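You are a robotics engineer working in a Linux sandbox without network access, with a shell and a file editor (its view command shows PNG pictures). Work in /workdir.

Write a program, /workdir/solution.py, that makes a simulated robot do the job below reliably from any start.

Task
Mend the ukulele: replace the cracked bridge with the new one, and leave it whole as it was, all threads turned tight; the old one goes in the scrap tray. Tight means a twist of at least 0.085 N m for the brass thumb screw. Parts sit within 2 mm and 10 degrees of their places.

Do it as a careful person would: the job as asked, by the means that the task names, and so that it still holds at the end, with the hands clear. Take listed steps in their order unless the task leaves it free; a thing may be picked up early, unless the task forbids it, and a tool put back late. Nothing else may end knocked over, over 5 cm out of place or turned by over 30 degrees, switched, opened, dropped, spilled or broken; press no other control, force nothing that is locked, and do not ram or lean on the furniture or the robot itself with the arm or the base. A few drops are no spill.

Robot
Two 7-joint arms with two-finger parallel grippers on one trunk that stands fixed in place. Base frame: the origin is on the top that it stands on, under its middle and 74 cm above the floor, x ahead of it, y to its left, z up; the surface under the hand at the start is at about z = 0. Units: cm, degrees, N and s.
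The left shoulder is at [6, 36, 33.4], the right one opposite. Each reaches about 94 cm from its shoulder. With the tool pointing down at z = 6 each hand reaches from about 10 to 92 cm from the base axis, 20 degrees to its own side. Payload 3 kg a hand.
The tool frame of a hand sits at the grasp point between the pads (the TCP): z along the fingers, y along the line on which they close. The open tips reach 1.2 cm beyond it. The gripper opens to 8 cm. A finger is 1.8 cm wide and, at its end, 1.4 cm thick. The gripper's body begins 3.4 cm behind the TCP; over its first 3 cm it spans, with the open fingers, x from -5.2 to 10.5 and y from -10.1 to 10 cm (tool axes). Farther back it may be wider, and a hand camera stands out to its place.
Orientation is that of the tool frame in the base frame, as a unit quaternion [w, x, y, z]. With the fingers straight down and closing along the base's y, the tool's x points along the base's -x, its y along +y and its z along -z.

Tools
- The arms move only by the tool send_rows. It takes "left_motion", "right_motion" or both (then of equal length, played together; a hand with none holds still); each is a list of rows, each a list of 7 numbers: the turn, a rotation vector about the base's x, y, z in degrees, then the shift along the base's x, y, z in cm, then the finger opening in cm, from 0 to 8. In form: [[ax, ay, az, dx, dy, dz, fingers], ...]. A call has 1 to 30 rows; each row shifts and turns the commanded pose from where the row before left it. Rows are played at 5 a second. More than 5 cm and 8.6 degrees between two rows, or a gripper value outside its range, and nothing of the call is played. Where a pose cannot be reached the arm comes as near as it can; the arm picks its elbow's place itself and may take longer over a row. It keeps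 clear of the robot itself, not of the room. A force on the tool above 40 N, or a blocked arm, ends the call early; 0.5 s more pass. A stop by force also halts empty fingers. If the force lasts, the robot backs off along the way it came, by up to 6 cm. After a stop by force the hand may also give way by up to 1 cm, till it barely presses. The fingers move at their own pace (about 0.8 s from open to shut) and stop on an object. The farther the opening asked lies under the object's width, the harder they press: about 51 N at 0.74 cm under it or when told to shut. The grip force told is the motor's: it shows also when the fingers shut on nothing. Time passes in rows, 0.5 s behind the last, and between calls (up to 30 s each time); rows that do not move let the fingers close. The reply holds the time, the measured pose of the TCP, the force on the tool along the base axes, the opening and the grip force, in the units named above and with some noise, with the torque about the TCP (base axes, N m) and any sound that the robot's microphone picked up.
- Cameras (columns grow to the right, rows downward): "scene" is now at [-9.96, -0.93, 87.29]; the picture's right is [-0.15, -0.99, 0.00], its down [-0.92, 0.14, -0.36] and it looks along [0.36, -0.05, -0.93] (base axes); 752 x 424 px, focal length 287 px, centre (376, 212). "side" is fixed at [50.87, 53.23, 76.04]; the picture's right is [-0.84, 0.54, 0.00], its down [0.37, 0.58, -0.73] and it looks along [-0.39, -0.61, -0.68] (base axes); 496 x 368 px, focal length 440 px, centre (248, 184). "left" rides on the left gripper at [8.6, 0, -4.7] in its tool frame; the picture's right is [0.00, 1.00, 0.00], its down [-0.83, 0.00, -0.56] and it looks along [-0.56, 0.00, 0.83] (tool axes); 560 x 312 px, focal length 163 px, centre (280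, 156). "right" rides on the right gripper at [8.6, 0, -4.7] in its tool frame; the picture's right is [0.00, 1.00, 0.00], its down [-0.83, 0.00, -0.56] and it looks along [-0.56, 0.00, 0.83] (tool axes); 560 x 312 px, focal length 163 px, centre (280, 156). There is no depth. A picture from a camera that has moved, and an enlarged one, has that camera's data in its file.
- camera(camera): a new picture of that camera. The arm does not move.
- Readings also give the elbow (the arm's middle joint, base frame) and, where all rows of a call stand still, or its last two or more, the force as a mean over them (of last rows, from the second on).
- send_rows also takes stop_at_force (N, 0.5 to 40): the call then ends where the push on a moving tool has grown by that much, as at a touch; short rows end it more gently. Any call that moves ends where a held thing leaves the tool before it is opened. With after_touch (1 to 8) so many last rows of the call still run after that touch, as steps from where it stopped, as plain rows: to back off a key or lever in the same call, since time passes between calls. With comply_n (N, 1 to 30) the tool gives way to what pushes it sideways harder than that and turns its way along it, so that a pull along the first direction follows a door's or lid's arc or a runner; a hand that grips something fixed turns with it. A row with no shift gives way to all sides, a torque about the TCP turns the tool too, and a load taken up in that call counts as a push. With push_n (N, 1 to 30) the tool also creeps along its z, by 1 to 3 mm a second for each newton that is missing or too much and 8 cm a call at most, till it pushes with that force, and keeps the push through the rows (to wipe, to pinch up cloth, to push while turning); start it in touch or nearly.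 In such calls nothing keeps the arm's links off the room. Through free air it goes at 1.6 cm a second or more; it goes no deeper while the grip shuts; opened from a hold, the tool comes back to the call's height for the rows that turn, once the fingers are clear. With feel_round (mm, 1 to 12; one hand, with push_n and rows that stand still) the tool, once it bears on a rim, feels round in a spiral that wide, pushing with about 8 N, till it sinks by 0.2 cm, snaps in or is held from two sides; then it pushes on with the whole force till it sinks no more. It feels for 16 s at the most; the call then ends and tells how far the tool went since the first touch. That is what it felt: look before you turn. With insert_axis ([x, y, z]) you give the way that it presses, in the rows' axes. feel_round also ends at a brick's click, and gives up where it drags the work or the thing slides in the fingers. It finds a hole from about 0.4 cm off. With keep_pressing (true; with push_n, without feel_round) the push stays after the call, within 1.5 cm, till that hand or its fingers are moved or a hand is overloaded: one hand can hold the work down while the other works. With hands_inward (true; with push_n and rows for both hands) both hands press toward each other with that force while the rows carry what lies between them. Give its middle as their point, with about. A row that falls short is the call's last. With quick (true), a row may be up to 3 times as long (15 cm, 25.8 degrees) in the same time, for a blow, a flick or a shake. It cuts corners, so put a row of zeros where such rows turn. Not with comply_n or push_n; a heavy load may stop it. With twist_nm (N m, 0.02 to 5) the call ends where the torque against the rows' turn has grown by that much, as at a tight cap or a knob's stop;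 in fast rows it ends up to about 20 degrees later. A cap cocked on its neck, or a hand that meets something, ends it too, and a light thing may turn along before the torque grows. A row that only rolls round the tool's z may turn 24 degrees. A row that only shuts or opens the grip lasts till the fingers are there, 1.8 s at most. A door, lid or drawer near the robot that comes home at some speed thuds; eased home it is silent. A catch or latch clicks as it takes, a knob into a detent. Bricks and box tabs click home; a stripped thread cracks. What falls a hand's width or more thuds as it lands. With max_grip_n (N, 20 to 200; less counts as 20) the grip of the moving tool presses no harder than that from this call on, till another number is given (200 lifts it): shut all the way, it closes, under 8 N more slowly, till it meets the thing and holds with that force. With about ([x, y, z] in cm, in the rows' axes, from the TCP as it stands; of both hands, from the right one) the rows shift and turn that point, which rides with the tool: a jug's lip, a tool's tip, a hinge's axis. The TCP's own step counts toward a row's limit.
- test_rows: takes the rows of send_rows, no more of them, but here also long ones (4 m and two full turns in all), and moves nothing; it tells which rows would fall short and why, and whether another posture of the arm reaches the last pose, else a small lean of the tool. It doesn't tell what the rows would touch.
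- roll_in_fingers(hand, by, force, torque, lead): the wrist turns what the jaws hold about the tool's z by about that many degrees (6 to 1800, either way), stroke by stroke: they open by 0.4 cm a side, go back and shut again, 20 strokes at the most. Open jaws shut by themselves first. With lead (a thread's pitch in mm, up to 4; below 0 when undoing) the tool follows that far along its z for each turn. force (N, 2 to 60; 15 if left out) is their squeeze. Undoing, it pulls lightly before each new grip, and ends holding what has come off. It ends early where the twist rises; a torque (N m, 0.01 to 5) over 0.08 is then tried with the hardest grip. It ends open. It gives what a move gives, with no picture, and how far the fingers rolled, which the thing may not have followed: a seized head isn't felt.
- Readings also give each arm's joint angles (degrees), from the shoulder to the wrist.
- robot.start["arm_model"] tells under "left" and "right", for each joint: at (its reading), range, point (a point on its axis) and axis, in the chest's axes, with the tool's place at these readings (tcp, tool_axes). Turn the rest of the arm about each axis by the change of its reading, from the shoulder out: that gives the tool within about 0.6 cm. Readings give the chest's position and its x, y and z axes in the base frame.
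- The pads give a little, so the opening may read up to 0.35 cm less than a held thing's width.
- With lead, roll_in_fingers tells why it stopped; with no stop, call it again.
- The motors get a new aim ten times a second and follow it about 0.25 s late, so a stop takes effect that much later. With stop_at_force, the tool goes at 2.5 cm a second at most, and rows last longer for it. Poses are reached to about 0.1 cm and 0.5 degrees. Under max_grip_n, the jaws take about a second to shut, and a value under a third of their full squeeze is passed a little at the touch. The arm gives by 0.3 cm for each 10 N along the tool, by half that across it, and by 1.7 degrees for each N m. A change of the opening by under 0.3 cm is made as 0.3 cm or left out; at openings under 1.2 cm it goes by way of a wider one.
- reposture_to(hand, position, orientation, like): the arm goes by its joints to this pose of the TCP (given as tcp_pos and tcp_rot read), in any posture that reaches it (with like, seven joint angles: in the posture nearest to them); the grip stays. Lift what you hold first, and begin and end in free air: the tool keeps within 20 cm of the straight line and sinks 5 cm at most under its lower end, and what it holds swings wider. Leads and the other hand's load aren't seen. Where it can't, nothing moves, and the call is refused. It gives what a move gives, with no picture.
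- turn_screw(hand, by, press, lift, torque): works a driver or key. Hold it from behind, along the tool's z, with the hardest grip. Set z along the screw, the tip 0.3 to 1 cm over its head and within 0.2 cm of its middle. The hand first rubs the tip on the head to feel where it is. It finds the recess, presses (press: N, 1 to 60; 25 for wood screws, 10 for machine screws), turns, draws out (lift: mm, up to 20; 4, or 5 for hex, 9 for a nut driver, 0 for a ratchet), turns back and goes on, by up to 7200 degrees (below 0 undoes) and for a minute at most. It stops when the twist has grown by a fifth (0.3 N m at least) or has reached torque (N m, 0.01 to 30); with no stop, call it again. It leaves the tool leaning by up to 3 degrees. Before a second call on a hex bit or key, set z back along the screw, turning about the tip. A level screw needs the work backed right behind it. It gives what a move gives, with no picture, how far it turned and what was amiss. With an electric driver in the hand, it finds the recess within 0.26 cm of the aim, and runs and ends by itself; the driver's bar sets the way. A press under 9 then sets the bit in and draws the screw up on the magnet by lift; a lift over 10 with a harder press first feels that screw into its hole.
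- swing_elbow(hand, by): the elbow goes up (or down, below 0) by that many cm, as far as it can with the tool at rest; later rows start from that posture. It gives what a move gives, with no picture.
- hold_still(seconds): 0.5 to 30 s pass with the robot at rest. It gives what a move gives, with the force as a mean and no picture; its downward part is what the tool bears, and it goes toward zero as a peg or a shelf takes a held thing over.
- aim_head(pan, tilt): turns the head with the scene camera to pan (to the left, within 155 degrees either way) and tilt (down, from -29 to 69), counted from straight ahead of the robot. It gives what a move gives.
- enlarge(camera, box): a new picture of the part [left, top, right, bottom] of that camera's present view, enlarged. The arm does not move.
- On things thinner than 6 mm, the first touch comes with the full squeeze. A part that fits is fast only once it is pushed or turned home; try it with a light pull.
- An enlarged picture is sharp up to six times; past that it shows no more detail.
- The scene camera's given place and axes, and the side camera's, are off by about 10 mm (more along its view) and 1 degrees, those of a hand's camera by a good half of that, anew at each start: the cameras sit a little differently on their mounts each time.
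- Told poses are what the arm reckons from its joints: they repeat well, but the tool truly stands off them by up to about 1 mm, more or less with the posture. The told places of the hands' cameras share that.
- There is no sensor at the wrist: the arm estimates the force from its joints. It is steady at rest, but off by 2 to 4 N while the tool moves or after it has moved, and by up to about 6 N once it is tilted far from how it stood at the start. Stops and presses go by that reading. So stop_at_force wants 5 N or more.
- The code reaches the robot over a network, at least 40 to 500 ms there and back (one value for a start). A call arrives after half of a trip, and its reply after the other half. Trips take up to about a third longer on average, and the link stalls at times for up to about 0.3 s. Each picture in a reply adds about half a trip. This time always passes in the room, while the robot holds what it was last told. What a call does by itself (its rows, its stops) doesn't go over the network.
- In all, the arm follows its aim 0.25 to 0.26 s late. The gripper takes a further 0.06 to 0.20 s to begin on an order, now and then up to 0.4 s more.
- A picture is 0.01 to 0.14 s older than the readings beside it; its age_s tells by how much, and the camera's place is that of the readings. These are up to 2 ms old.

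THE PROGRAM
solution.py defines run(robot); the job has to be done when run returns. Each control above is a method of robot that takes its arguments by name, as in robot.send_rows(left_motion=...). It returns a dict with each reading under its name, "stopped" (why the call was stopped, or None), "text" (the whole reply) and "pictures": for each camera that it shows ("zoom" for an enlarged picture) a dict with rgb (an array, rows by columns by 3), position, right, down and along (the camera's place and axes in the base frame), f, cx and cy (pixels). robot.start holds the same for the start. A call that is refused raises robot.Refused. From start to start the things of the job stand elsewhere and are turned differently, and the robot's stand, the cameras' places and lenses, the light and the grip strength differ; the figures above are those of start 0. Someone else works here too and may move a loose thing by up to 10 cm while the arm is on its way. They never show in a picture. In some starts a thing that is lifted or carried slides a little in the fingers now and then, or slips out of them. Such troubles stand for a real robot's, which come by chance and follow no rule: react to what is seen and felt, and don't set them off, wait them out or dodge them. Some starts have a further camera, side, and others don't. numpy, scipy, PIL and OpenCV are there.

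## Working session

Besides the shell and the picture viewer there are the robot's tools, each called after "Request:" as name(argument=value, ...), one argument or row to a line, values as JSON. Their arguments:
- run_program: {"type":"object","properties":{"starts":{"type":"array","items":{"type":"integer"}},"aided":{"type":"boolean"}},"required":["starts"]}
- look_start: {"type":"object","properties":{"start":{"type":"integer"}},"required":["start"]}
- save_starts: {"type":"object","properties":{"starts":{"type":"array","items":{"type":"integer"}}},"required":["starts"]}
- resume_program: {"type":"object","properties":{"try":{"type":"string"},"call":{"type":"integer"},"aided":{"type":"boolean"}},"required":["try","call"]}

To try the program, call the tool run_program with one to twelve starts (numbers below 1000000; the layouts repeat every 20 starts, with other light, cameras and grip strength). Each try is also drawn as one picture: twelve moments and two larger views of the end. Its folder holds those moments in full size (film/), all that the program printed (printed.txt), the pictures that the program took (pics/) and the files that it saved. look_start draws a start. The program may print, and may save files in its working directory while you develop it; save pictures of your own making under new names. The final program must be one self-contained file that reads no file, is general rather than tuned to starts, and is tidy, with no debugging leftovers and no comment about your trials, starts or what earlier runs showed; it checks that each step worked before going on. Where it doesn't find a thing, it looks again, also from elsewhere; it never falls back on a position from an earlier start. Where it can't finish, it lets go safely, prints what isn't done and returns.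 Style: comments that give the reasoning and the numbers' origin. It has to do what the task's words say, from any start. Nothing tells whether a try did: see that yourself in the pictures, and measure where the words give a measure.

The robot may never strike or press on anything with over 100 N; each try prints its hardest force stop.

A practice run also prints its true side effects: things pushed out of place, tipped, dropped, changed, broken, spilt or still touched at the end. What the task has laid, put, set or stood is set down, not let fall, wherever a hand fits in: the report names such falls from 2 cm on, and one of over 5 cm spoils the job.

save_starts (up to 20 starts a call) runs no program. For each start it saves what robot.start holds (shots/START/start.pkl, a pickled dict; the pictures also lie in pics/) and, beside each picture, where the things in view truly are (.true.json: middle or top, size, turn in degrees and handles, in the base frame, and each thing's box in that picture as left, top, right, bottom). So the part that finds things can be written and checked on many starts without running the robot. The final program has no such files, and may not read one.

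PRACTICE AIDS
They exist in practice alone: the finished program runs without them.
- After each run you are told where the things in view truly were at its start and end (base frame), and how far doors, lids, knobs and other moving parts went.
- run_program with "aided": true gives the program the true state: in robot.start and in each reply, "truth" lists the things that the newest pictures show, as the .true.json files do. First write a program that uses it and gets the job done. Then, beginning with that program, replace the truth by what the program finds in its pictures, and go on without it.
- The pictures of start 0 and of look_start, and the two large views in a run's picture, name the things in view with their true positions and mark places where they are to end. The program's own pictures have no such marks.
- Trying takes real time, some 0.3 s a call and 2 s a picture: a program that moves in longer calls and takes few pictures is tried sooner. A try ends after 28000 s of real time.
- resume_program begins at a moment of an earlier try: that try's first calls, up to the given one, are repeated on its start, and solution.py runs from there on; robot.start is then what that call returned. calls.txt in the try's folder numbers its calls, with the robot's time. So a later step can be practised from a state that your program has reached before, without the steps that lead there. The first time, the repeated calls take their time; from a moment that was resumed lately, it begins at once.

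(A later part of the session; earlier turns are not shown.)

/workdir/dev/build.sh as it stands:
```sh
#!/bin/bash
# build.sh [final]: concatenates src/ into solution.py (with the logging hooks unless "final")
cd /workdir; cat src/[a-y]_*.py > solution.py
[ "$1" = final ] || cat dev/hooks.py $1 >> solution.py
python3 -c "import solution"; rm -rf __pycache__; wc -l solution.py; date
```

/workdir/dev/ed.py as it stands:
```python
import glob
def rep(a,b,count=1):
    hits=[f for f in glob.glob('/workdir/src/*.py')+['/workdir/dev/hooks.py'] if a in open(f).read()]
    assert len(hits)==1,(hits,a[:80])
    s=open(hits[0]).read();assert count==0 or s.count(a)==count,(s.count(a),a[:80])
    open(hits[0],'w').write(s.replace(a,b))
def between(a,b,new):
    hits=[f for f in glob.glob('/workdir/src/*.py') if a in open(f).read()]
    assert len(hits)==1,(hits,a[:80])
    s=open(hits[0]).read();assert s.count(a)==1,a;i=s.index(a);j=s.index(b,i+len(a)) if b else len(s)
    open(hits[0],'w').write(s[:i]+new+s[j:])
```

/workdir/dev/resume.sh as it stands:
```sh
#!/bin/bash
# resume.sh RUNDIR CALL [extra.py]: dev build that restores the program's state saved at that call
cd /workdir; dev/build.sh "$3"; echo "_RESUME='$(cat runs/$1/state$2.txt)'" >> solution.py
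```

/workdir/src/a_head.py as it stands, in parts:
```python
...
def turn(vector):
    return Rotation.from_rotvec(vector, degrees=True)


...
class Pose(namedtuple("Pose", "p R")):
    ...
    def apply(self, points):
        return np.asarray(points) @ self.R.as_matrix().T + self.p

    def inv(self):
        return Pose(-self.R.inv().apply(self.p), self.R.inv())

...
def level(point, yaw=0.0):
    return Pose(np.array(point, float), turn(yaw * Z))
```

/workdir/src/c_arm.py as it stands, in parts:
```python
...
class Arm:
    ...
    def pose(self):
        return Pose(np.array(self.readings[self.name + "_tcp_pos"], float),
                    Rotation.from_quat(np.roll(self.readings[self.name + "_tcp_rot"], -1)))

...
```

```bash
cd /workdir && cat src/a_head.py src/d_bench.py
```

```text
"""Mend the resonator ukulele: swap its cracked bridge for the new one.

Order of work: thumb screws out and into their stand, cover plate off, cracked bridge into the
scrap tray, new bridge into the ring on the cone, plate on, screws in and tight.

The head camera finds things to about a centimetre. The hand cameras, calibrated on the plate's
holes, measure each thing again just before it is gripped, while it is held and after it has been
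set down. All of that is one method: a part's known edges are fitted to the edges in a picture.

Units: cm, degrees, N. The parts' sizes were measured in calibrated close-up pictures.
"""
import copy
from collections import namedtuple
from itertools import islice, product

import cv2
import numpy as np
from scipy.optimize import least_squares
from scipy.spatial.transform import Rotation

X, Y, Z = np.eye(3)


class Failed(Exception):
    """A step could not be done; the text says which."""


# ------------------------------------------------------------------------------------------ poses

def turn(vector):
    return Rotation.from_rotvec(vector, degrees=True)


def down(yaw, lean=0.0):
    """Fingers down. At yaw 0 they close along y; a positive lean raises the camera's side."""
    return turn(yaw * Z) * turn((180 + lean) * Y)


def at(point, z):
    return np.array([point[0], point[1], z], float)


def gap(a, b):
    """Distance seen from above."""
    return float(np.hypot(a[0] - b[0], a[1] - b[1]))


def nearest(angle, wanted, period):
    """The angle plus whole periods that lies nearest to the wanted one."""
    return wanted + (angle - wanted + period / 2) % period - period / 2


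class Pose(namedtuple("Pose", "p R")):
    def __mul__(self, other):
        return Pose(self.apply(other.p), self.R * other.R)

    def apply(self, points):
        return np.asarray(points) @ self.R.as_matrix().T + self.p

    def inv(self):
        return Pose(-self.R.inv().apply(self.p), self.R.inv())

    def moved(self, shift, twist=(0, 0, 0)):
        return Pose(self.p + shift, turn(twist) * self.R)

    def at_height(self, z):
        return Pose(at(self.p, z), self.R)

    @property
    def yaw(self):
        _, _, z, w = self.R.as_quat()
        return nearest(2 * np.degrees(np.arctan2(z, w)), 0, 360)

    @property
    def tilt(self):
        return float(np.degrees(np.arccos(np.clip(self.R.apply(Z)[2], -1, 1))))


def level(point, yaw=0.0):
    return Pose(np.array(point, float), turn(yaw * Z))


# ------------------------------------------------------------------------------------------ parts

class Grip(namedtuple("Grip", "pose opening width twist", defaults=[level(0 * Z)])):
    """pose is the tool in the part's frame, once the closing fingers have turned the part by twist."""

    def on(self, part):
        return part.pose * self.twist * self.pose

    def askew(self, skew, roll):
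        """This grip with the hand turned about the vertical and rolled toward one finger, which is raised to match.

        What is thinner than the pads are wide turns into line with them; what is thicker stays as it lies.
        """
        pinch = level(self.pose.apply(0.7 * Z))
        twist = pinch * Pose(0 * Z, turn(skew * Z) * turn(roll * self.pose.R.apply(Y))) * pinch.inv()
        pose, opening = self.pose.moved(abs(roll) / 40 * Z), self.width + 1.3 + abs(skew) / 25
        return Grip(pose, opening, self.width, twist) if self.width < 1 else Grip(twist * pose, opening, self.width)


# The fingertips reach 1.2 cm past the TCP; these heights keep them 2 to 3 mm over what is below.
SCREW_GRIP_Z, STRAP_GRIP_Z, SADDLE_GRIP_Z = 1.42, 1.5, 1.85
SCREW_GRIPS = [Grip(Pose(SCREW_GRIP_Z * Z, down(yaw)), 3.0, 1.4) for yaw in (75, 90, 60, 105, 45, 120, 0, -60, -120)]
# A toppled screw is taken across its head; next to something, by its ends with the pads' edge.
TOPPLED_GRIPS = [Grip(Pose(np.array([x, y, 1.45 + lean / 100]), down(yaw + half, lean)), width + 0.8, width)
                 for lean in (0, 12)
                 for x, y, yaw, width in ((0, 0, 0, 1.4), (-0.5, 0.5, 90, 2.05), (-0.5, -0.5, 90, 2.05))
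                 for half in (0, 180)]
# The strap is taken in its middle; in a cramped place, the hand leans and takes it nearer an end.
PLATE_GRIPS = [Grip(Pose(np.array([x, 0, STRAP_GRIP_Z + min(abs(lean), 45 - lean) / 80]), down(yaw, lean)), 4.2, 2.2)
               for x in (0, 2.2, -2.2) for lean in (0, 15, -15, 30, 45) for yaw in (0, 180)]
# The saddle is taken by its faces if there is room for the hand, else by its ends.
BRIDGE_GRIPS = [Grip(Pose((SADDLE_GRIP_Z + abs(lean) / 100) * Z, down(yaw + half, lean)), width + 2, width)
                for lean in (0, 20, -12) for yaw, width in ((0, 0.5), (90, 3.6)) for half in (0, 180)]
# Between the ukulele and a leaflet the hand may only fit askew. From 52 degrees on, the pads would miss the faces.
BRIDGE_GRIPS += [grip.askew(skew, roll) for roll in (0, 10, -10) for skew in (0, 20, -20, 40, -40)
                 for grip in BRIDGE_GRIPS if (grip.width < 1 if skew else roll)]
# Where a bridge lies against something, the barely open pads take the saddle's top with their edge.
NARROW_GRIPS = [Grip(Pose(np.array([end, 0, 1.6]), down(yaw + half, lean)) * level((x, 0, -0.45)), width + 0.6, width)
                for end, yaw, width in [(x, 0, 0.5) for x in (0, 1.3, -1.3)] + [(0, a, 3.6) for a in (90, 78, 102)]
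                for x in (0, 0.8, -0.8) for lean in (0, 15, -15, 30, -30) for half in (0, 180)]


# Colour tests. They get a colour divided by that of the bench next to it, which takes out light, shade and cast.
def is_pale_wood(c):
    return c[1] > 1.1 and 0.7 < c[2] / c[0] < 1.35


def is_dark(c):
    return c[1] < 0.8


def is_red(c):
    return c[0] > 1.35 * c[1] and c[2] > c[1]


def is_grey(c):
    return c[2] > 1.1 * c[0]


def is_white(c):
    return is_grey(c) and c[2] > 1.4


class Part:
    """Something to handle: pose is where it was last seen, held where it sits in the tool frame."""

    def __init__(self, name, shape, colour=None, patch=None, grips=(), force=30, foot=0.0):
        self.name, self.shape, self.grips, self.force = name, shape, grips, force
        self.colour, self.patch = colour, patch             # a colour test and where it applies
        self.foot = foot                                    # its origin's height when it lies on the bench
        self.pose = self.held = self.grip = None
        self.lost_at = None                                 # where it slipped out of the fingers
        # For wide searches: an outline, and the yaws to try it at.
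        self.rough, self.turns = (DISC, [0 * Z]) if shape is PLATE else (shape, yaws(90, 36 / shape.radius))


CARRY_Z = 13            # even a plate that has swung by 25 degrees in the fingers passes over the ukulele
HOVER = 5               # from this far above its grip, the camera sees a part and the bench round it
# Least support of a match. Other things reach 0.3; merely confirming a known place takes less.
SEEN, CONFIRMED = 0.5, 0.38
TILTS = [0 * Z, *ring(20, 0, n=6)[:, :3], *ring(38, 0, n=10)[:, :3]]      # what to try on a fallen part


class Bench:
    """Knows where things are, finds them again and takes the hands to them."""

    def __init__(self, robot):
        self.robot = robot
        readings = dict(robot.start)
        self.left, self.right = Arm(robot, "left", readings), Arm(robot, "right", readings)
        self.arm = None                 # the one that is out; the other stays parked
        self.head_error = np.zeros(6)
        self.ukulele, self.leaflets = None, []
        self.plate = Part("cover plate", PLATE, is_grey, ring(6.1, 0), PLATE_GRIPS, 40, PLATE_DEPTH)
        self.new = Part("new bridge", BRIDGE, is_pale_wood, ring(1.3, 0.4), BRIDGE_GRIPS)
        self.old = Part("cracked bridge", BRIDGE, is_dark, ring(1.3, 0.4), BRIDGE_GRIPS)
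        self.stand = Part("screw stand", STAND, is_pale_wood, ring(1, STAND_Z))
        self.tray = Part("scrap tray", TRAY, is_red, frame(3.4, 4.4, 1.5, 1))
        self.screws = {side: Part("thumb screw", HEAD, grips=SCREW_GRIPS) for side in (1, -1)}
        self.stray = Part("fallen thumb screw", TOPPLED, grips=TOPPLED_GRIPS, force=20)

    @property
    def parts(self):
        return [self.plate, self.new, self.old, self.stand, self.tray, *self.screws.values()]

    @property
    def load(self):
        return self.arm and self.arm.load

    # ---- head camera

    def overviews(self):
        """Pictures of the bench with both arms away: straight on, then from other head angles."""
        for pan, tilt in ((0, 65), (20, 60), (-20, 69)):
            self.use(None)
            self.robot.aim_head(pan=pan, tilt=tilt)
            self.robot.hold_still(seconds=0.5)
            wide = View(self.robot.camera(camera="scene")["pictures"]["scene"], self.head_error)
            rows, columns = wide.rgb.shape[:2]
            yield wide, self.head_view([columns // 4, rows // 4, 3 * columns // 4, 3 * rows // 4])

    def head_view(self, box):
        return View(self.robot.enlarge(camera="scene", box=box)["pictures"]["zoom"], self.head_error)

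    def find_ukulele(self):
        """The plate's holes give the ukulele's place and axis, the dark fretboard its direction."""
        for _, view in self.overviews():
            for rim in view.sweep(DISC, level(view.lift(view.centre, PLATE_Z)), 40, 0.3, yaws(0, 1))[:4]:
                match = view.best(PLATE, rim, 0.45, 0.15, yaws(90, 3), LEVEL)
                if match.support > SEEN:
                    middle = view.lift(view.project(match.pose.p), PLATE_Z)
                    neck = line((1, -12, 0.4), (1, -30, 0.4), 0.3)[:, :3]
                    self.ukulele = min((level(middle, match.pose.yaw + half) for half in (0, 180)),
                                       key=lambda pose: view.colour(pose.apply(neck))[1])
                    self.plate.pose = self.ukulele
                    return view, match.pose
        raise Failed("the ukulele is not in sight")

    def find_leaflets(self, wide):
        """Leaflets stand beyond the ukulele; from end to end they are whiter than the bench before them."""
        self.leaflets = []
        strips = [line((0, y - 4, 0), (0, y + 4, 0), 0.5)[:, :3] for y in (-16, 0, 16)]
        for guess in wide.sweep(LEAFLET, level(at(self.ukulele.p + (15, 15, 0), 0)), 45, 0.7, yaws(24, 2))[:60]:
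            if guess.p[0] < self.ukulele.p[0] or any(gap(guess.p, other.p) < 25 for other in self.leaflets):
                continue
            pose, support, *_ = wide.fit(LEAFLET, guess, LYING, 1.0)
            tints = [wide.colour(pose.apply(strip + (0.5, 0, 1.2))) / wide.colour(pose.apply(strip - 1.5 * X))
                     for strip in strips]
            if support > SEEN and all(map(is_white, tints)):
                self.leaflets.append(pose)

    def candidates(self, part, view, radius):
        """Where the part may lie, by outline and colour; not what the leaflets only picture."""
        start = level(at((part.pose or self.ukulele).p, part.foot))
        around = ring(part.shape.radius + 1.5, 0)[:, :3]
        taken = [other.pose.p for other in self.parts if other.pose and other.shape is part.shape and other is not part]
        edges = view.redness() if part is self.tray else view
        for guess in edges.sweep(part.rough, start, radius, 0.3, part.turns)[:400]:
            sight = np.linspace(guess.p, view.eye, 30)
            if (all(gap(guess.p, p) > 1.5 for p in taken)
                    and part.colour(view.colour(guess.apply(part.patch[:, :3])) / view.colour(guess.apply(around)))
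                    and all(Tent(pose).distance(sight).min() > 0 for pose in self.leaflets)):
                taken.append(guess.p)
                yield guess

    def spot(self, part, view, zoom, radius):
        """Enlarge the likeliest places, one by one, until the part is found."""
        for guess in islice(self.candidates(part, view, radius), 5):
            seen = self.see(part.shape, guess, 1.0, 90, view=zoom(guess.p, part.shape.radius + 2))
            if seen:    # every part looks the same after half a turn
                part.pose = level(seen.p, nearest(seen.yaw, (part.pose or seen).yaw, 180))
                return True
        return False

    def survey(self, *parts):
        """Find these parts and the leaflets with the head camera; gives its wide view."""
        for wide, middle in self.overviews():
            self.find_leaflets(wide)

            def zoom(point, radius):
                return self.head_view(zoom_box(wide, point, radius))

            parts = [part for part in parts if not self.spot(part, middle, zoom, 40)]
            parts = [part for part in parts if not (part.pose and self.spot(part, zoom(part.pose.p, 22), zoom, 15))]
            if not parts:
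                return wide
        raise Failed(f"the {parts[0].name} is not in sight")

    def find(self, part):
        """Look for a part that is not where it was: round about with the hand, then with the head."""
        if not part.colour:
            raise Failed(f"the {part.name} is not where it was")
        arm = self.arm or self.left
        self.use(arm)
        if part.lost_at or part.pose.p[2] > part.foot + 0.2:
            part.pose = part.lost_at = part.lost_at or part.pose
            found = any(self.find_fallen(part, swing) for swing in (0, 110, -110))
        else:
            found = self.spot(part, arm.look(part.pose.p, part.shape.radius + 11), arm.look, 11)
        if not found:
            self.survey(part)

    def find_fallen(self, part, swing):
        """A fallen part may lie flat on the bench, or askew at any height up to the ukulele's deck."""
        arm, middle = self.arm, at(part.pose.p, 3)
        self.go_over(middle, (16, 21), swing)
        view, matches = arm.look(middle, part.shape.radius + 11), []
        if self.spot(part, view, arm.look, 11):
            return True
        disc = DISC if part is self.plate else BRIDGE_DISC
        twists = [(turn(tilt) * turn(yaw)).as_rotvec(degrees=True) for tilt in TILTS for yaw in part.turns]
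        for ground in (BOARD_Z, 2, 3.5, SEAT_Z, DECK_Z):
            first, *others = view.sweep(disc, level(at(middle, ground + part.foot)), 9, 0.25, TILTS[:7]) or [part.pose]
            for guess in (first, *islice((other for other in others if gap(other.p, first.p) > 1), 1)):
                close = arm.look(guess.p, part.shape.radius + 1.5)
                rough = close.best(part.rough, level(guess.p), 1.0, 0.15, twists, FREE).pose
                matches.append(close.best(part.shape, rough, 0.5, 0.1, rough.R.apply(yaws(90, 3)), FREE))
        pose, support, *_ = max(matches, key=lambda m: m.support)
        if support > SEEN:
            part.pose = pose * level(0 * Z, 180 * (abs((part.pose.inv() * pose).yaw) > 90))
        return support > SEEN

    # ---- hand cameras

    def go_over(self, point, heights, swing):
        """Get a view from above, with the open hand turned by as much of swing as it can be."""
        yaw = self.arm.middle_yaw(point)
        goals = [Pose(point + z * Z, down(yaw + k * swing)) for z in heights for k in (1, 0.7, 0.4)]
        self.approach(goals, 0, openings=[8.0] * len(goals), needed=False)

    def see(self, shape, guess, radius=0.6, swing=0, freedom=LYING, view=None):
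        """Measure a shape within radius and swing degrees of a guess; None if it is not there."""
        view = view or self.arm.look(guess.p, shape.radius + radius)
        view = view.redness() if shape is TRAY else view
        swing = 0 if shape is HEAD else swing
        step = np.clip(radius / 7, 0.06, 0.4 if shape is TRAY else 0.2)
        match = view.best(shape, guess, radius, step, yaws(swing, min(10, 80 * step / shape.radius)), freedom)
        # Half of the tray's outline also matches when it is shifted along a side.
        least = 0.65 if shape is TRAY else SEEN if radius > 2 or swing > 45 else CONFIRMED
        return match.pose if match.support > least else None

    def calibrate(self, arm):
        """Find how the camera really sits on the hand: one plate must explain four pictures.

        Both yaw and place differ between them; with the yaw alone, a turn of the camera about the
        tool could not be told from a turn of the plate.
        """
        self.use(arm)
        shots = []
        for aside, z, swing in ((0, 21, 0), (-5, 14, 70), (0, 12, 0), (5, 14, -70)):
            point = at(self.ukulele.p + aside * Y, z)
            self.approach([Pose(point, down(arm.middle_yaw(point) + k * swing)) for k in (1, 0.7, 0.4)], 0)
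            view = arm.look(self.ukulele.p, PLATE.radius + (1 if shots else 4))
            match = max((view.best(PLATE, self.ukulele.moved(dz * Z), 4, 0.2, yaws(2, 2), FREE)
                         for dz in (-1.4, -0.7, 0, 0.7, 1.4)), key=lambda m: m.support)
            if match.support < SEEN:
                raise Failed(f"the {arm.name} hand's camera does not see the cover plate")
            self.ukulele = level(at(match.pose.p, PLATE_Z), match.pose.yaw)
            shots.append((view.picture, match))

        def misses(v):
            plate = level(at(v[6:], PLATE_Z), v[8])
            return np.concatenate([((View(picture, v[:6]).project(plate.apply(m.points)) - m.pixels)
                                    * m.normals).sum(axis=1) for picture, m in shots])

        v = least_squares(misses, np.r_[np.zeros(6), self.ukulele.p[:2], self.ukulele.yaw],
                          loss="soft_l1", f_scale=0.4).x
        arm.camera_error = v[:6]
        self.plate.pose = self.ukulele = level(at(v[6:], PLATE_Z), v[8])

    # ---- getting about

    def use(self, arm):
        """Park the arm that is out and bring out this one (or none)."""
        if self.arm is not arm:
            if self.load:
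                raise Failed(f"the {self.load.name} is still in the hand")
            if self.arm:
                self.withdraw()
                self.arm.take_posture(PARKED)
            self.arm = arm
            if arm:
                arm.take_posture(READY)

    def withdraw(self):
        """Go up to READY, which also undoes the drift of the elbow."""
        ready = self.arm.pose_of(READY)
        self.arm.move(*self.route(ready.at_height(36)) or [self.arm.pose.at_height(36)])
        self.arm.take_posture(READY)

    def obstacles(self, but=None):
        things = ukulele_prisms(self.ukulele) + [Tent(pose) for pose in self.leaflets]
        if self.tray.pose:
            things += tray_prisms(self.tray.pose)
        for part, hx, hy, rounding, top in (
                (self.stand, 1.6, 3.5, 0, STAND_Z), (self.plate, 0, 0, 6.8, 0), (self.plate, 3.4, 1.1, 0, 1.4),
                (self.new, 0, 0, 2, 1.6), (self.old, 0, 0, 2, 1.6), *((s, 0, 0, 0.7, 1) for s in self.screws.values())):
            if part.pose and part is not but and part is not self.load:
                things.append(Prism(level(part.pose.p, part.pose.yaw), hx, hy, rounding, part.pose.p[2] + top))
        return things

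    def route(self, hover, *then):
        """Poses up, across and down to hover that are clear and in reach, as is what comes then.

        Low ways come first, so that nothing has far to fall; a bow leads round the mast.
        """
        arm, things = self.arm, self.obstacles()
        for z, bow in ((CARRY_Z, 0), (CARRY_Z, 7), (CARRY_Z, 18), (20, 0), (20, 7), (36, 0)):
            start, end = (pose.at_height(max(z, pose.p[2])) for pose in (arm.pose, hover))
            yaw, *tilt = (arm.angles(start) + arm.angles(end)) / 2
            way = [start, Pose((start.p + end.p) / 2 + bow * X, turn(tilt) * down(yaw)), end, hover]
            room = [self.room_aloft(pose, things) for pose in [start] + arm.way(way, 2.0) if pose.p[2] > CARRY_Z - 0.5]
            if min(room) < min(0, room[0] - 0.3):       # a way may lead out of a tight spot, but not into one
                continue
            trouble = arm.shortfall(*way, *then)
            if not trouble:
                return way
            if "no clear posture" in trouble:
                break
        return None

    def room_aloft(self, pose, things):
        room = clearance(hand_points(self.arm, pose, self.arm.opening), things)
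        if self.load:
            room = min(room, clearance((pose * self.load.held).apply(self.load.shape.edges[:, :3]), things + TRUNK))
        return room

    def approach(self, goals, back, part=None, openings=None, needed=True):
        """Go to back cm above the first goal that has room and is in reach; tells which it is."""
        arm, things = self.arm, self.obstacles(but=part)
        openings = openings or [arm.opening] * len(goals)
        roomy = list(islice((i for i, goal in enumerate(goals) if self.has_room(goal, openings[i], things)), 80))
        for fresh in (False, True):
            if fresh and roomy:
                self.withdraw()
            for i in roomy:
                way = self.route(goals[i].moved(back * Z), goals[i])
                if way:
                    arm.opening = openings[i]
                    arm.move(*way)
                    return i
        if needed:
            raise Failed(f"the {arm.name} hand cannot get to {np.round(goals[0].p)}")
        return None

    def has_room(self, goal, opening, things):
        """The fingers are placed by sight and may come close; the rest of the hand keeps 3.5 mm."""
        points = hand_points(self.arm, goal, opening)
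        near = np.linalg.norm(points - goal.p, axis=1) < 4.5
        points[np.linalg.norm((points - self.ukulele.p)[:, :2], axis=1) < 5.8, 2] += 2      # the well is hollow
        return (self.arm.strain(goal) < 150
                and clearance(points[~near], things) > 0.35 and clearance(points[near], things) > 0.05)

    # ---- picking up and setting down

    def pick(self, part, arms):
        """Grip a loose part. It is measured anew at each stage, as it may have been moved."""
        for _ in range(6):
            grip = self.hover_over(part, arms)
            arm, last_look = self.arm, HOVER if self.hidden(part, grip, 1.5) else 1.5
            for back, doubt in ((last_look, 1.5), (0, 0.4)):
                seen = self.see(part.shape, part.pose, doubt, 10, FREE if part.lost_at and part.pose.tilt else LYING)
                there = seen and gap(seen.p, part.pose.p) < doubt and abs((part.pose.inv() * seen).yaw) < 12
                part.pose = seen or part.pose
                goal = grip.on(part)
                if not (there and self.has_room(goal, grip.opening, self.obstacles(but=part))):
                    break
                if arm.feel(goal.moved(back * Z), step=0.2 + 0.15 * back, force=8) > 0.25:
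                    break
            else:
                arm.shut(part.force)
                if -0.3 < arm.width - grip.width < 0.15:
                    part.grip, part.held, part.lost_at = grip, arm.pose.inv() * part.pose * grip.twist, None
                    arm.load = part
                    return
                arm.open(grip.opening)
            arm.move(arm.pose.moved(3 * Z))
            if not seen:
                self.find(part)
        raise Failed(f"the {part.name} could not be picked up")

    def hover_over(self, part, arms):
        """Take the first hand that can grip the part to above it; tells the grip."""
        for choice, arm in product([part.grips] + [NARROW_GRIPS] * (part.shape is BRIDGE), arms):
            self.use(arm)
            # Blind and cramped grips come last. Of each pair, the one with the wrist nearer mid-range comes first.
            grips = [grip for _, grip in sorted(enumerate(choice), key=lambda g: (
                self.hidden(part, g[1], HOVER), -min(1.5, arm.leeway(g[1].on(part))),
                g[0] // 2, arm.strain(g[1].on(part))))]
            i = self.approach([grip.on(part) for grip in grips], HOVER, part,
                              [grip.opening for grip in grips], needed=False)
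            if i is not None:
                return grips[i]
        raise Failed(f"no hand can get at the {part.name}")

    def hidden(self, part, grip, back):
        """Whether the ukulele hides a part that lies beside it from a hand back cm above this grip."""
        middle = part.pose.apply(ring(part.shape.radius / 2, 0, n=8)[:, :3])
        sight = np.linspace(middle, self.arm.eye(grip.on(part)) + back * Z, 20)[4:].reshape(-1, 3)
        return part.pose.p[2] < 3 and clearance(sight, ukulele_prisms(self.ukulele)) < 0

    def measure_load(self, shape):
        """See how the part sits in the fingers, where it may have slid or swung; tells whether it shows."""
        arm, part = self.arm, self.arm.load
        guess = arm.pose * part.held
        view = arm.look(guess.p, shape.radius + 0.6)
        x, y, z = arm.pose.R.as_matrix().T
        match = view.best(shape, guess, 1.0, 0.07, [a * y for a in range(-28, 29, 4)], FREE, (x, z), tries=15)
        unmoved = view.fit(shape, guess, LYING, 0.15)
        if (match.pose.R * guess.R.inv()).apply(y) @ y < 0.97:      # a pinched part can only swing about y
            match = unmoved
        if unmoved.support > max(CONFIRMED, match.support - 0.04):
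            part.held = arm.pose.inv() * unmoved.pose
        elif match.support > CONFIRMED:
            # One picture tells depth to 2 mm only. So long as the pinched point is seen along the
            # same ray as before, its depth is left as the grip gave it.
            pinched = arm.pose.apply(0.7 * Z)
            shift = (match.pose * guess.inv()).apply(pinched) - pinched
            ray = (pinched - view.eye) / np.linalg.norm(pinched - view.eye)
            depth = ray * (shift @ ray)
            stayed = np.linalg.norm(shift - depth) < 0.1 and np.linalg.norm(depth) < 0.25
            part.held = arm.pose.inv() * match.pose.moved(-depth * stayed)
        return max(unmoved.support, match.support) > CONFIRMED

    def set_down(self, place):
        """Lower the load onto a place until it touches; tells how far above the place it stays."""
        arm = self.arm
        goal = place * arm.load.held.inv()
        return arm.feel(goal.moved(-0.25 * Z), step=0.1) - 0.25

    def settle(self, place):
        """Set the load into its seat. If it lands on the rim, circle it there under a light push."""
        arm = self.arm
        if self.set_down(place) > 0.1:
            goal, start = place * self.load.held.inv(), arm.pose
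            circles = ring(0.2, 0, n=24, arc=(0, 1080))[:, :3]
            circles[:, 2] = np.linspace(start.p[2] - goal.p[2] - 0.05, -0.05, 24)
            arm.send(arm.rows([start, *map(goal.moved, circles), goal, goal.moved(0.12 * Z)]), stop_at_force=18)
            return self.set_down(place) < 0.22      # the lowest rim, the bridge's ring, is 0.3 high
        return True

    def line_up(self, place, height):
        """Hold the load straight over its place. Coming down in steps works off the joints' slack."""
        held = self.load.held
        goal, now = place * held.inv(), self.arm.pose * held
        if now.tilt > 2:        # it has swung in the fingers: level it before it sinks
            self.arm.feel(place.at_height(now.p[2]) * held.inv(), step=0.5, force=10)
        for extra in (0.36, 0.24, 0.12, 0):
            self.arm.feel(goal.moved((height + extra) * Z), step=0.5, force=10)
            if extra < 0.3 and gap(self.arm.pose.p, goal.p) < 0.025:
                break

    def let_go(self, back=HOVER):
        arm, part = self.arm, self.arm.load
        part.pose = arm.pose * part.held
        arm.open(part.grip.width + 0.8)
        arm.move(arm.pose.moved(back * Z), step=1.5)

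    def lay_down(self, places):
        """Set the load on the first place in reach. If it has swung in the fingers, the hand leans to
        level it; where there is no room for that, it is pressed flat in a slack grip.
        """
        arm, part = self.arm, self.load
        place = places[self.approach([place * part.grip.pose for place in places], HOVER)]
        if not (self.measure_load(part.shape) and self.can_place(place)):
            part.held = part.grip.pose.inv()
        self.line_up(place, 1.4)
        if self.set_down(place) > 0.5:
            arm.shut(20)
            arm.feel(place * part.held.inv(), force=20)
        self.let_go()

    def can_place(self, place, but=None):
        goal = place * self.load.held.inv()
        return self.has_room(goal, self.arm.width + 0.8, self.obstacles(but)) and not self.arm.shortfall(goal)
```

```bash
cd /workdir && cat src/c_arm.py; cat dev/t26.py
```

```text
# ------------------------------------------------------------------------------------------- arms

# Joint angles, the same for either arm. PARKED is high and off to the side, with the shoulder
# edge-on to the head camera; READY has the hand 44 cm over the middle of the bench.
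PARKED = (55, -25, -100, 85, -25, 88, 0)
READY = (52, -25, 0, 128, 0, 77, 0)
TOUCH = 6               # the force reading is off by up to 4 N on the move


class Arm:
    def __init__(self, robot, name, readings):
        self.robot, self.name, self.readings = robot, name, readings
        self.side = 1 if name == "left" else -1
        self.shoulder = np.array([6, 36 * self.side, 33.4])
        self.opening = min(8.0, self.width)
        self.load = None
        self.camera_error = np.zeros(6)
        self.first_pose = self.pose

    @property
    def pose(self):
        return Pose(np.array(self.readings[self.name + "_tcp_pos"], float),
                    Rotation.from_quat(np.roll(self.readings[self.name + "_tcp_rot"], -1)))

    @property
    def width(self):
        return self.readings[self.name + "_grip_width"]

    def call(self, tool, **arguments):
        reply = getattr(self.robot, tool)(**arguments)
        self.readings.update(reply)
        if self.load and (self.width < 0.2 or "left the" in (reply["stopped"] or "")):
            part, self.load = self.load, None
            part.lost_at = self.pose * part.held
            raise Failed(f"the {part.name} has slipped out of the fingers")
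        return reply["stopped"]

    def send(self, rows, **options):
        """Play rows; tells why they were stopped, if they were."""
        for first in range(0, len(rows), 30):
            some = np.array(rows[first:first + 30], float).tolist()
            self.opening = some[-1][6]
            stopped = self.call("send_rows", **{self.name + "_motion": some}, **options)
            if stopped:
                return stopped
        return None

    def middle_yaw(self, point):
        """The hand's yaw with the last joint in mid-range; it turns 164 degrees either way."""
        x, y, _ = point - self.shoulder
        return np.degrees(np.arctan2(y, x)) - 45 * self.side

    def angles(self, pose):
        """A tool pose as the yaw that the wrist would have, then its tilt as a rotation vector."""
        yaw = nearest(Pose(pose.p, pose.R * down(0).inv()).yaw, self.middle_yaw(pose.p), 360)
        return np.r_[yaw, (pose.R * down(yaw).inv()).as_rotvec(degrees=True)]

    def strain(self, pose):
        """How far the wrist would be from mid-range."""
        return abs(self.angles(pose)[0] - self.middle_yaw(pose.p))

    def leeway(self, pose):
        """How far the hand would be from coming too near the robot itself.

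        By test_rows, flange and wrist keep 16 cm from the other arm's column, the ends of the
        hand's body 11 and the camera 12; from the slim mast they keep 7 cm less. The wrist also
        stays ahead of the mast, which the forearm has to pass.
        """
        points = pose.apply(HAND_CORNERS)[:, :2]
        column, mast = (np.linalg.norm(points - (x, y), axis=1) for x, y in ((6, -36 * self.side), (0, 0)))
        return min(*np.minimum(column, mast + 7) - (16, 16, 11, 11, 11, 11, 12), points[0, 0] - abs(points[0, 1]) / 4)

    def way(self, goals, step, twist=8):
        """Poses from the present one through the goals; the wrist never turns past its stop."""
        poses = [self.pose]
        for goal in goals:
            start = poses[-1]
            a, b = self.angles(start), self.angles(goal)
            n = int(1 + max(np.linalg.norm(goal.p - start.p) / step,
                            (abs(b[0] - a[0]) + np.linalg.norm(b[1:] - a[1:])) / twist))
            for t in np.arange(1, n + 1) / n:
                yaw, *tilt = a + t * (b - a)
                poses.append(Pose(start.p + t * (goal.p - start.p), turn(tilt) * down(yaw)))
        return poses

    def rows(self, poses):
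        return [[*(b.R * a.R.inv()).as_rotvec(degrees=True), *(b.p - a.p), self.opening]
                for a, b in zip(poses, poses[1:])]

    def shortfall(self, *goals):
        """Why the arm cannot go through these poses; empty if it can."""
        ways = (self.way(goals, 4 * coarse, 8 * coarse) for coarse in (1, 1.3, 1.7, 2.5, 4, 10))
        rows = np.array(self.rows(next(way for way in ways if len(way) <= 31))).tolist()
        text = self.robot.test_rows(**{self.name + "_motion": rows})["text"]
        return "" if "every row is in reach" in text else text

    def move(self, *goals, step=4.0):
        """Move through free air and come to rest, so that a picture may follow.

        The rows start from the measured pose, so each move also takes out the last one's error.
        """
        stopped = self.send(self.rows(self.way(goals, step)) + [[0] * 6 + [self.opening]])
        if stopped or np.linalg.norm(goals[-1].p - self.pose.p) > 1.5:
            raise Failed(f"the {self.name} arm did not get through ({stopped or 'out of reach'})")

    def feel(self, goal, step=0.15, force=TOUCH):
        """Move until a touch; tells how far above the goal the hand is then."""
        touched = self.send(self.rows(self.way([goal], step)) + [[0] * 6 + [self.opening]], stop_at_force=force)
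        left = self.pose.p[2] - goal.p[2]
        if 0.15 < left < 0.5 and not touched:       # take back a push that was too light to count as one
            self.send([[0, 0, 0, 0, 0, left, self.opening]])
        return left

    def shut(self, force):
        self.send([[0] * 7], max_grip_n=force)

    def open(self, opening):
        self.load = None
        self.send([[0] * 6 + [opening]])

    def pose_of(self, joints):
        model = self.robot.start["arm_model"][self.name]
        pose = Pose(np.array(model["tcp"], float), Rotation.from_matrix(np.transpose(model["tool_axes"])))
        for i in reversed(range(7)):
            point = np.array(model["point"][i])
            swing = turn(np.array(model["axis"][i]) * (joints[i] - model["at"][i]))
            pose = Pose(point - swing.apply(point), swing) * pose
        return pose.moved(self.readings["chest position"])

    def take_posture(self, joints, halvings=2):
        """Go by the joints; where the robot finds no way in one go, go there in halves."""
        goal = self.pose_of(joints)
        try:
            stopped = self.call("reposture_to", hand=self.name, position=goal.p.tolist(),
                                orientation=np.roll(goal.R.as_quat(), 1).tolist(), like=list(joints))
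        except self.robot.Refused:
            if not halvings:
                raise
            for part_way in (np.mean([joints, self.readings[self.name + "_joint angles"]], axis=0).tolist(), joints):
                self.take_posture(part_way, halvings - 1)
            return
        if stopped:
            raise Failed(f"the {self.name} arm did not get through ({stopped})")

    def eye(self, pose):
        """Where the camera is when the tool has this pose."""
        return (pose * self.first_pose.inv()).apply(self.robot.start["pictures"][self.name]["position"])

    def look(self, point, radius):
        """A hand camera picture of the ball round this point."""
        first = View(self.robot.start["pictures"][self.name], self.camera_error)
        box = zoom_box(first, (self.first_pose * self.pose.inv()).apply(point), radius)
        picture = self.robot.enlarge(camera=self.name, box=box)["pictures"]["zoom"]
        return View(picture, self.camera_error, self.pose, self.width)


def zoom_box(view, point, radius):
    """The part of a view that shows a ball, enlarged no more than the six times that stay sharp."""
    size = np.array(view.rgb.shape[1::-1])
    pixels = view.project(point + np.vstack([ring(radius, 0, n=12)[:, :3], min(radius, 2) * Z]))
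    low, high = np.clip(pixels.min(axis=0), 0, size), np.clip(pixels.max(axis=0), 0, size)
    half = size / 2 * max(1 / 6, *(high - low) / size)
    middle = np.clip((low + high) / 2, half, size - half)
    return [int(round(v)) for v in (*(middle - half), *(middle + half))]


# -------------------------------------------------------------------------------------- obstacles

class Prism(namedtuple("Prism", "pose hx hy rounding top")):
    """An upright obstacle: a rectangle grown by a rounding."""

    def distance(self, points):
        out = np.abs(self.pose.inv().apply(points)[:, :2]) - (self.hx, self.hy)
        aside = np.linalg.norm(np.maximum(out, 0), axis=1) + np.minimum(out.max(axis=1), 0) - self.rounding
        return np.maximum(aside, points[:, 2] - self.top)


class Tent(namedtuple("Tent", "pose")):
    """A leaflet, 42 long, 19.3 deep and 26.5 high; it is seen from afar, hence 1.2 cm to spare."""

    def distance(self, points):
        x, y, z = self.pose.inv().apply(points).T
        return np.maximum(np.abs(y) - 21, 0.94 * np.abs(x - 9.65) + 0.342 * (z - 26.5)) - 1.2


def ukulele_prisms(pose):
    """Lower bout, upper bout, fretboard, head, the cradle's board and pegs; the neck points along -y."""
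    return [Prism(pose * level((x, y, 0)), *size) for x, y, *size in (
        (0, 1, 0, 0, 8.8, DECK_Z), (0, -10.5, 1.8, 0, 4.5, DECK_Z), (0, -21, 2.3, 11, 0, 6.8),
        (0, -36, 3.6, 5, 0, 7.2), (0, -2.2, 10, 13.8, 0, BOARD_Z),
        (7.9, 8.3, 0, 0, 1, 4.2), (-7.9, 8.3, 0, 0, 1, 4.2), (7.7, -6.4, 0, 0, 1, 4.2), (-7.7, -6.4, 0, 0, 1, 4.2))]


def tray_prisms(pose):
    return ([Prism(pose * level((x, 0, 0)), 0.2, 5, 0, TRAY_RIM_Z) for x in (3.7, -3.7)]
            + [Prism(pose * level((0, y, 0)), 4, 0.2, 0, TRAY_RIM_Z) for y in (4.7, -4.7)])


# The mast and the arms' feet. The robot keeps its hands clear of them, but not what they carry.
TRUNK = [Prism(level((0, 0, 0)), 0.5, 0, 6, 80)] + [Prism(level((3, y, 0)), 3, 0, 8.5, 40) for y in (36, -36)]


# The hand without its fingers, in the tool frame: body, the box on its back, camera, last link.
HAND = np.vstack([grid((-2, 0, 2), np.linspace(-10.2, 10.2, 17), -3.5),
                  grid((-3.1, 3.1), np.linspace(-10.2, 10.2, 9), (-7, -11.5, -15)),
                  grid(-5.5, (-1.7, 1.7), (-5, -8.9)),
                  grid(8.6, (-1.5, 1.5), -4.7), grid((4, 6, 10, 11.4), (-1.5, 1.5), (-5.4, -9))]
                 + [ring(r, z, n=12)[:, :3] for r, z in ((4.5, -15), (6, -20), (6, -25), (6, -30))])
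HAND_CORNERS = np.vstack([-21 * Z, -12 * Z, grid((-2, 2), (-10, 10), -6), (10.5, 0, -7)])


def hand_points(arm, pose, opening):
    fingers = [grid((-0.9, 0.9), np.outer((1, -1), opening / 2 + np.array([0, thick])).ravel(), z)
               for z, thick in ((1.2, 1.4), (-1, 1.5), (-2.6, 2.6))]
    inward = at(arm.shoulder - pose.p, 0) / gap(arm.shoulder, pose.p)
    wrist = pose.apply(HAND[-36:]) + 9 * inward
    return np.vstack([pose.apply(np.vstack([HAND] + fingers)), wrist])


def clearance(points, obstacles):
    return min(points[:, 2].min(), *(obstacle.distance(points).min() for obstacle in obstacles))


from v import *
from multiprocessing import Pool
j=restore('040_start184',196);c=j.ukulele.p;j.arm=j.right
def fam(skews,rolls,ends):
    return [Grip(Pose(1.1*Z,turn(s*Z)*turn(r*g.pose.R.apply(X)))*g.pose.moved(-1.1*Z),g.opening+abs(s)/35,g.width) for g in BRIDGE_GRIPS if (g.width>1)==ends for s in skews for r in rolls]
F=dict(o=BRIDGE_GRIPS,s=fam((20,-20,40,-40),(0,),False),r=[Grip(g.pose.moved(.3*Z),*g[1:]) for g in fam((0,20,-20,40,-40),(10,-10),False)],e=[Grip(g.pose.moved(.3*Z),4.6,3.6) for g in fam((0,),(8,-8),True)],n=NARROW_GRIPS[:120])
def cell(a):
    leaf,dx,dy=a;j.leaflets=[level((c[0]+leaf[0],c[1]+leaf[1],0))];out=''
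    for yaw in range(0,180,15):
        p=j.new;p.pose=level((c[0]+dx,c[1]+dy,0),yaw);things=j.obstacles(but=p)
        out+=next((k for k,gs in F.items() if any(j.has_room(p.pose*g.pose,g.opening,things) and not j.hidden(p,g,5) for g in gs)),'#')
    return out
with Pool(2) as P_:
  for leaf in ((12.5,0),(12.5,4),(16,4)):
    print('leaflet',leaf);xs=(-1.5,leaf[0]-9,leaf[0]-7,leaf[0]-6,leaf[0]-5,leaf[0]-4,leaf[0]-3);print('',*xs,sep='\t\t')
    for dy in (14,15.5,17,19,22): print(dy,*P_.map(cell,[(leaf,dx,dy) for dx in xs]),sep='\t')
```

```bash
cd /workdir/dev && cat > /tmp/e.py <<'EOF'
from ed import *
rep("""        pinch = level(self.pose.apply(0.7 * Z))
        twist = pinch * Pose(0 * Z, turn(skew * Z) * turn(roll * self.pose.R.apply(Y))) * pinch.inv()
""","""        pinch, across = level(self.pose.apply(0.7 * Z)), np.cross(self.pose.R.apply(Y), Z)
        twist = pinch * Pose(0 * Z, turn(skew * Z) * turn(roll * across)) * pinch.inv()
""")
EOF
PYTHONPATH=. python3 /tmp/e.py; cd ..; dev/resume.sh 040_start184 196 dev/x_grips2.py; ls runs | tail -5
```

```text
1703 solution.py
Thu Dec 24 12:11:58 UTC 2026
040_start194
040_start199
041_start191
042_start184
043_start184
```

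Request:
resume_program(
  try="040_start184",
  call=196,
)

```text
start 184: the program ran to its end; ended at 964 s after 292 calls; force stops 0; side effects: none; picture: runs/044_start184/film.png
truly, at the start (base frame, cm): new bridge middle [33.8, 16.3, 0.8], turned -15.0 degrees; cover plate middle [32.0, -2.0, 6.6], turned -90.0 degrees; brass thumb screw middle [32.0, 5.3, 6.2], turned -90.0 degrees; brass thumb screw middle [32.0, -9.3, 6.2], turned -90.0 degrees; cracked bridge middle [32.0, -2.0, 5.8], turned -90.0 degrees; scrap tray top [24.0, -25.5, 0.4], turned 90.0 degrees; resonator leaflet middle [53.8, -2.1, 13.3], turned -88.0 degrees; polish bottle middle [37.5, -53.5, 4.1], turned -90.0 degrees; resonator ukulele middle [32.0, -17.7, 3.9], turned -90.0 degrees; scrap tray middle [24.0, -25.5, 1.1], turned -90.0 degrees
truly, at the end (base frame, cm): new bridge middle [31.9, -2.0, 5.8], turned -90.0 degrees; cover plate middle [16.0, 17.4, 1.1], turned -155.0 degrees; cracked bridge middle [22.9, -25.4, 1.2], turned -59.0 degrees; scrap tray top [24.0, -25.5, 0.4], turned 90.0 degrees
ok right [ 2.1 18.3] 74 twist [0. 0. 0.] lean 16 3.6 held [0.5  0.12 2.34]
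ok right [ 2.1 23. ] -180 twist [10.  0.  0.] lean 0 0.5 held [-0.02 -0.02  2.08]
ok right [ 2.  23.1] 6 twist [10.  3. 40.] lean 0 0.5 held [-0.06 -0.    2.12]
ok right [ 2. 23.] 11 twist [-10.  -3.  40.] lean 20 0.5 held [-0.63 -0.03  2.15]
ok right [ 2. 23.] 18 twist [0. 0. 0.] lean 22 3.6 held [-0.84 -0.09  2.29]
ok right [ 2. 23.] 24 twist [0. 0. 0.] lean 10 3.6 held [-0.11 -0.02  2.36]
ok right [ 2. 23.] 30 twist [10.  2. 20.] lean 12 0.5 held [ 0.45 -0.02  2.05]
```

```bash
cd /workdir && dev/build.sh
```

```text
1678 solution.py
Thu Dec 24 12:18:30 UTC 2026
```

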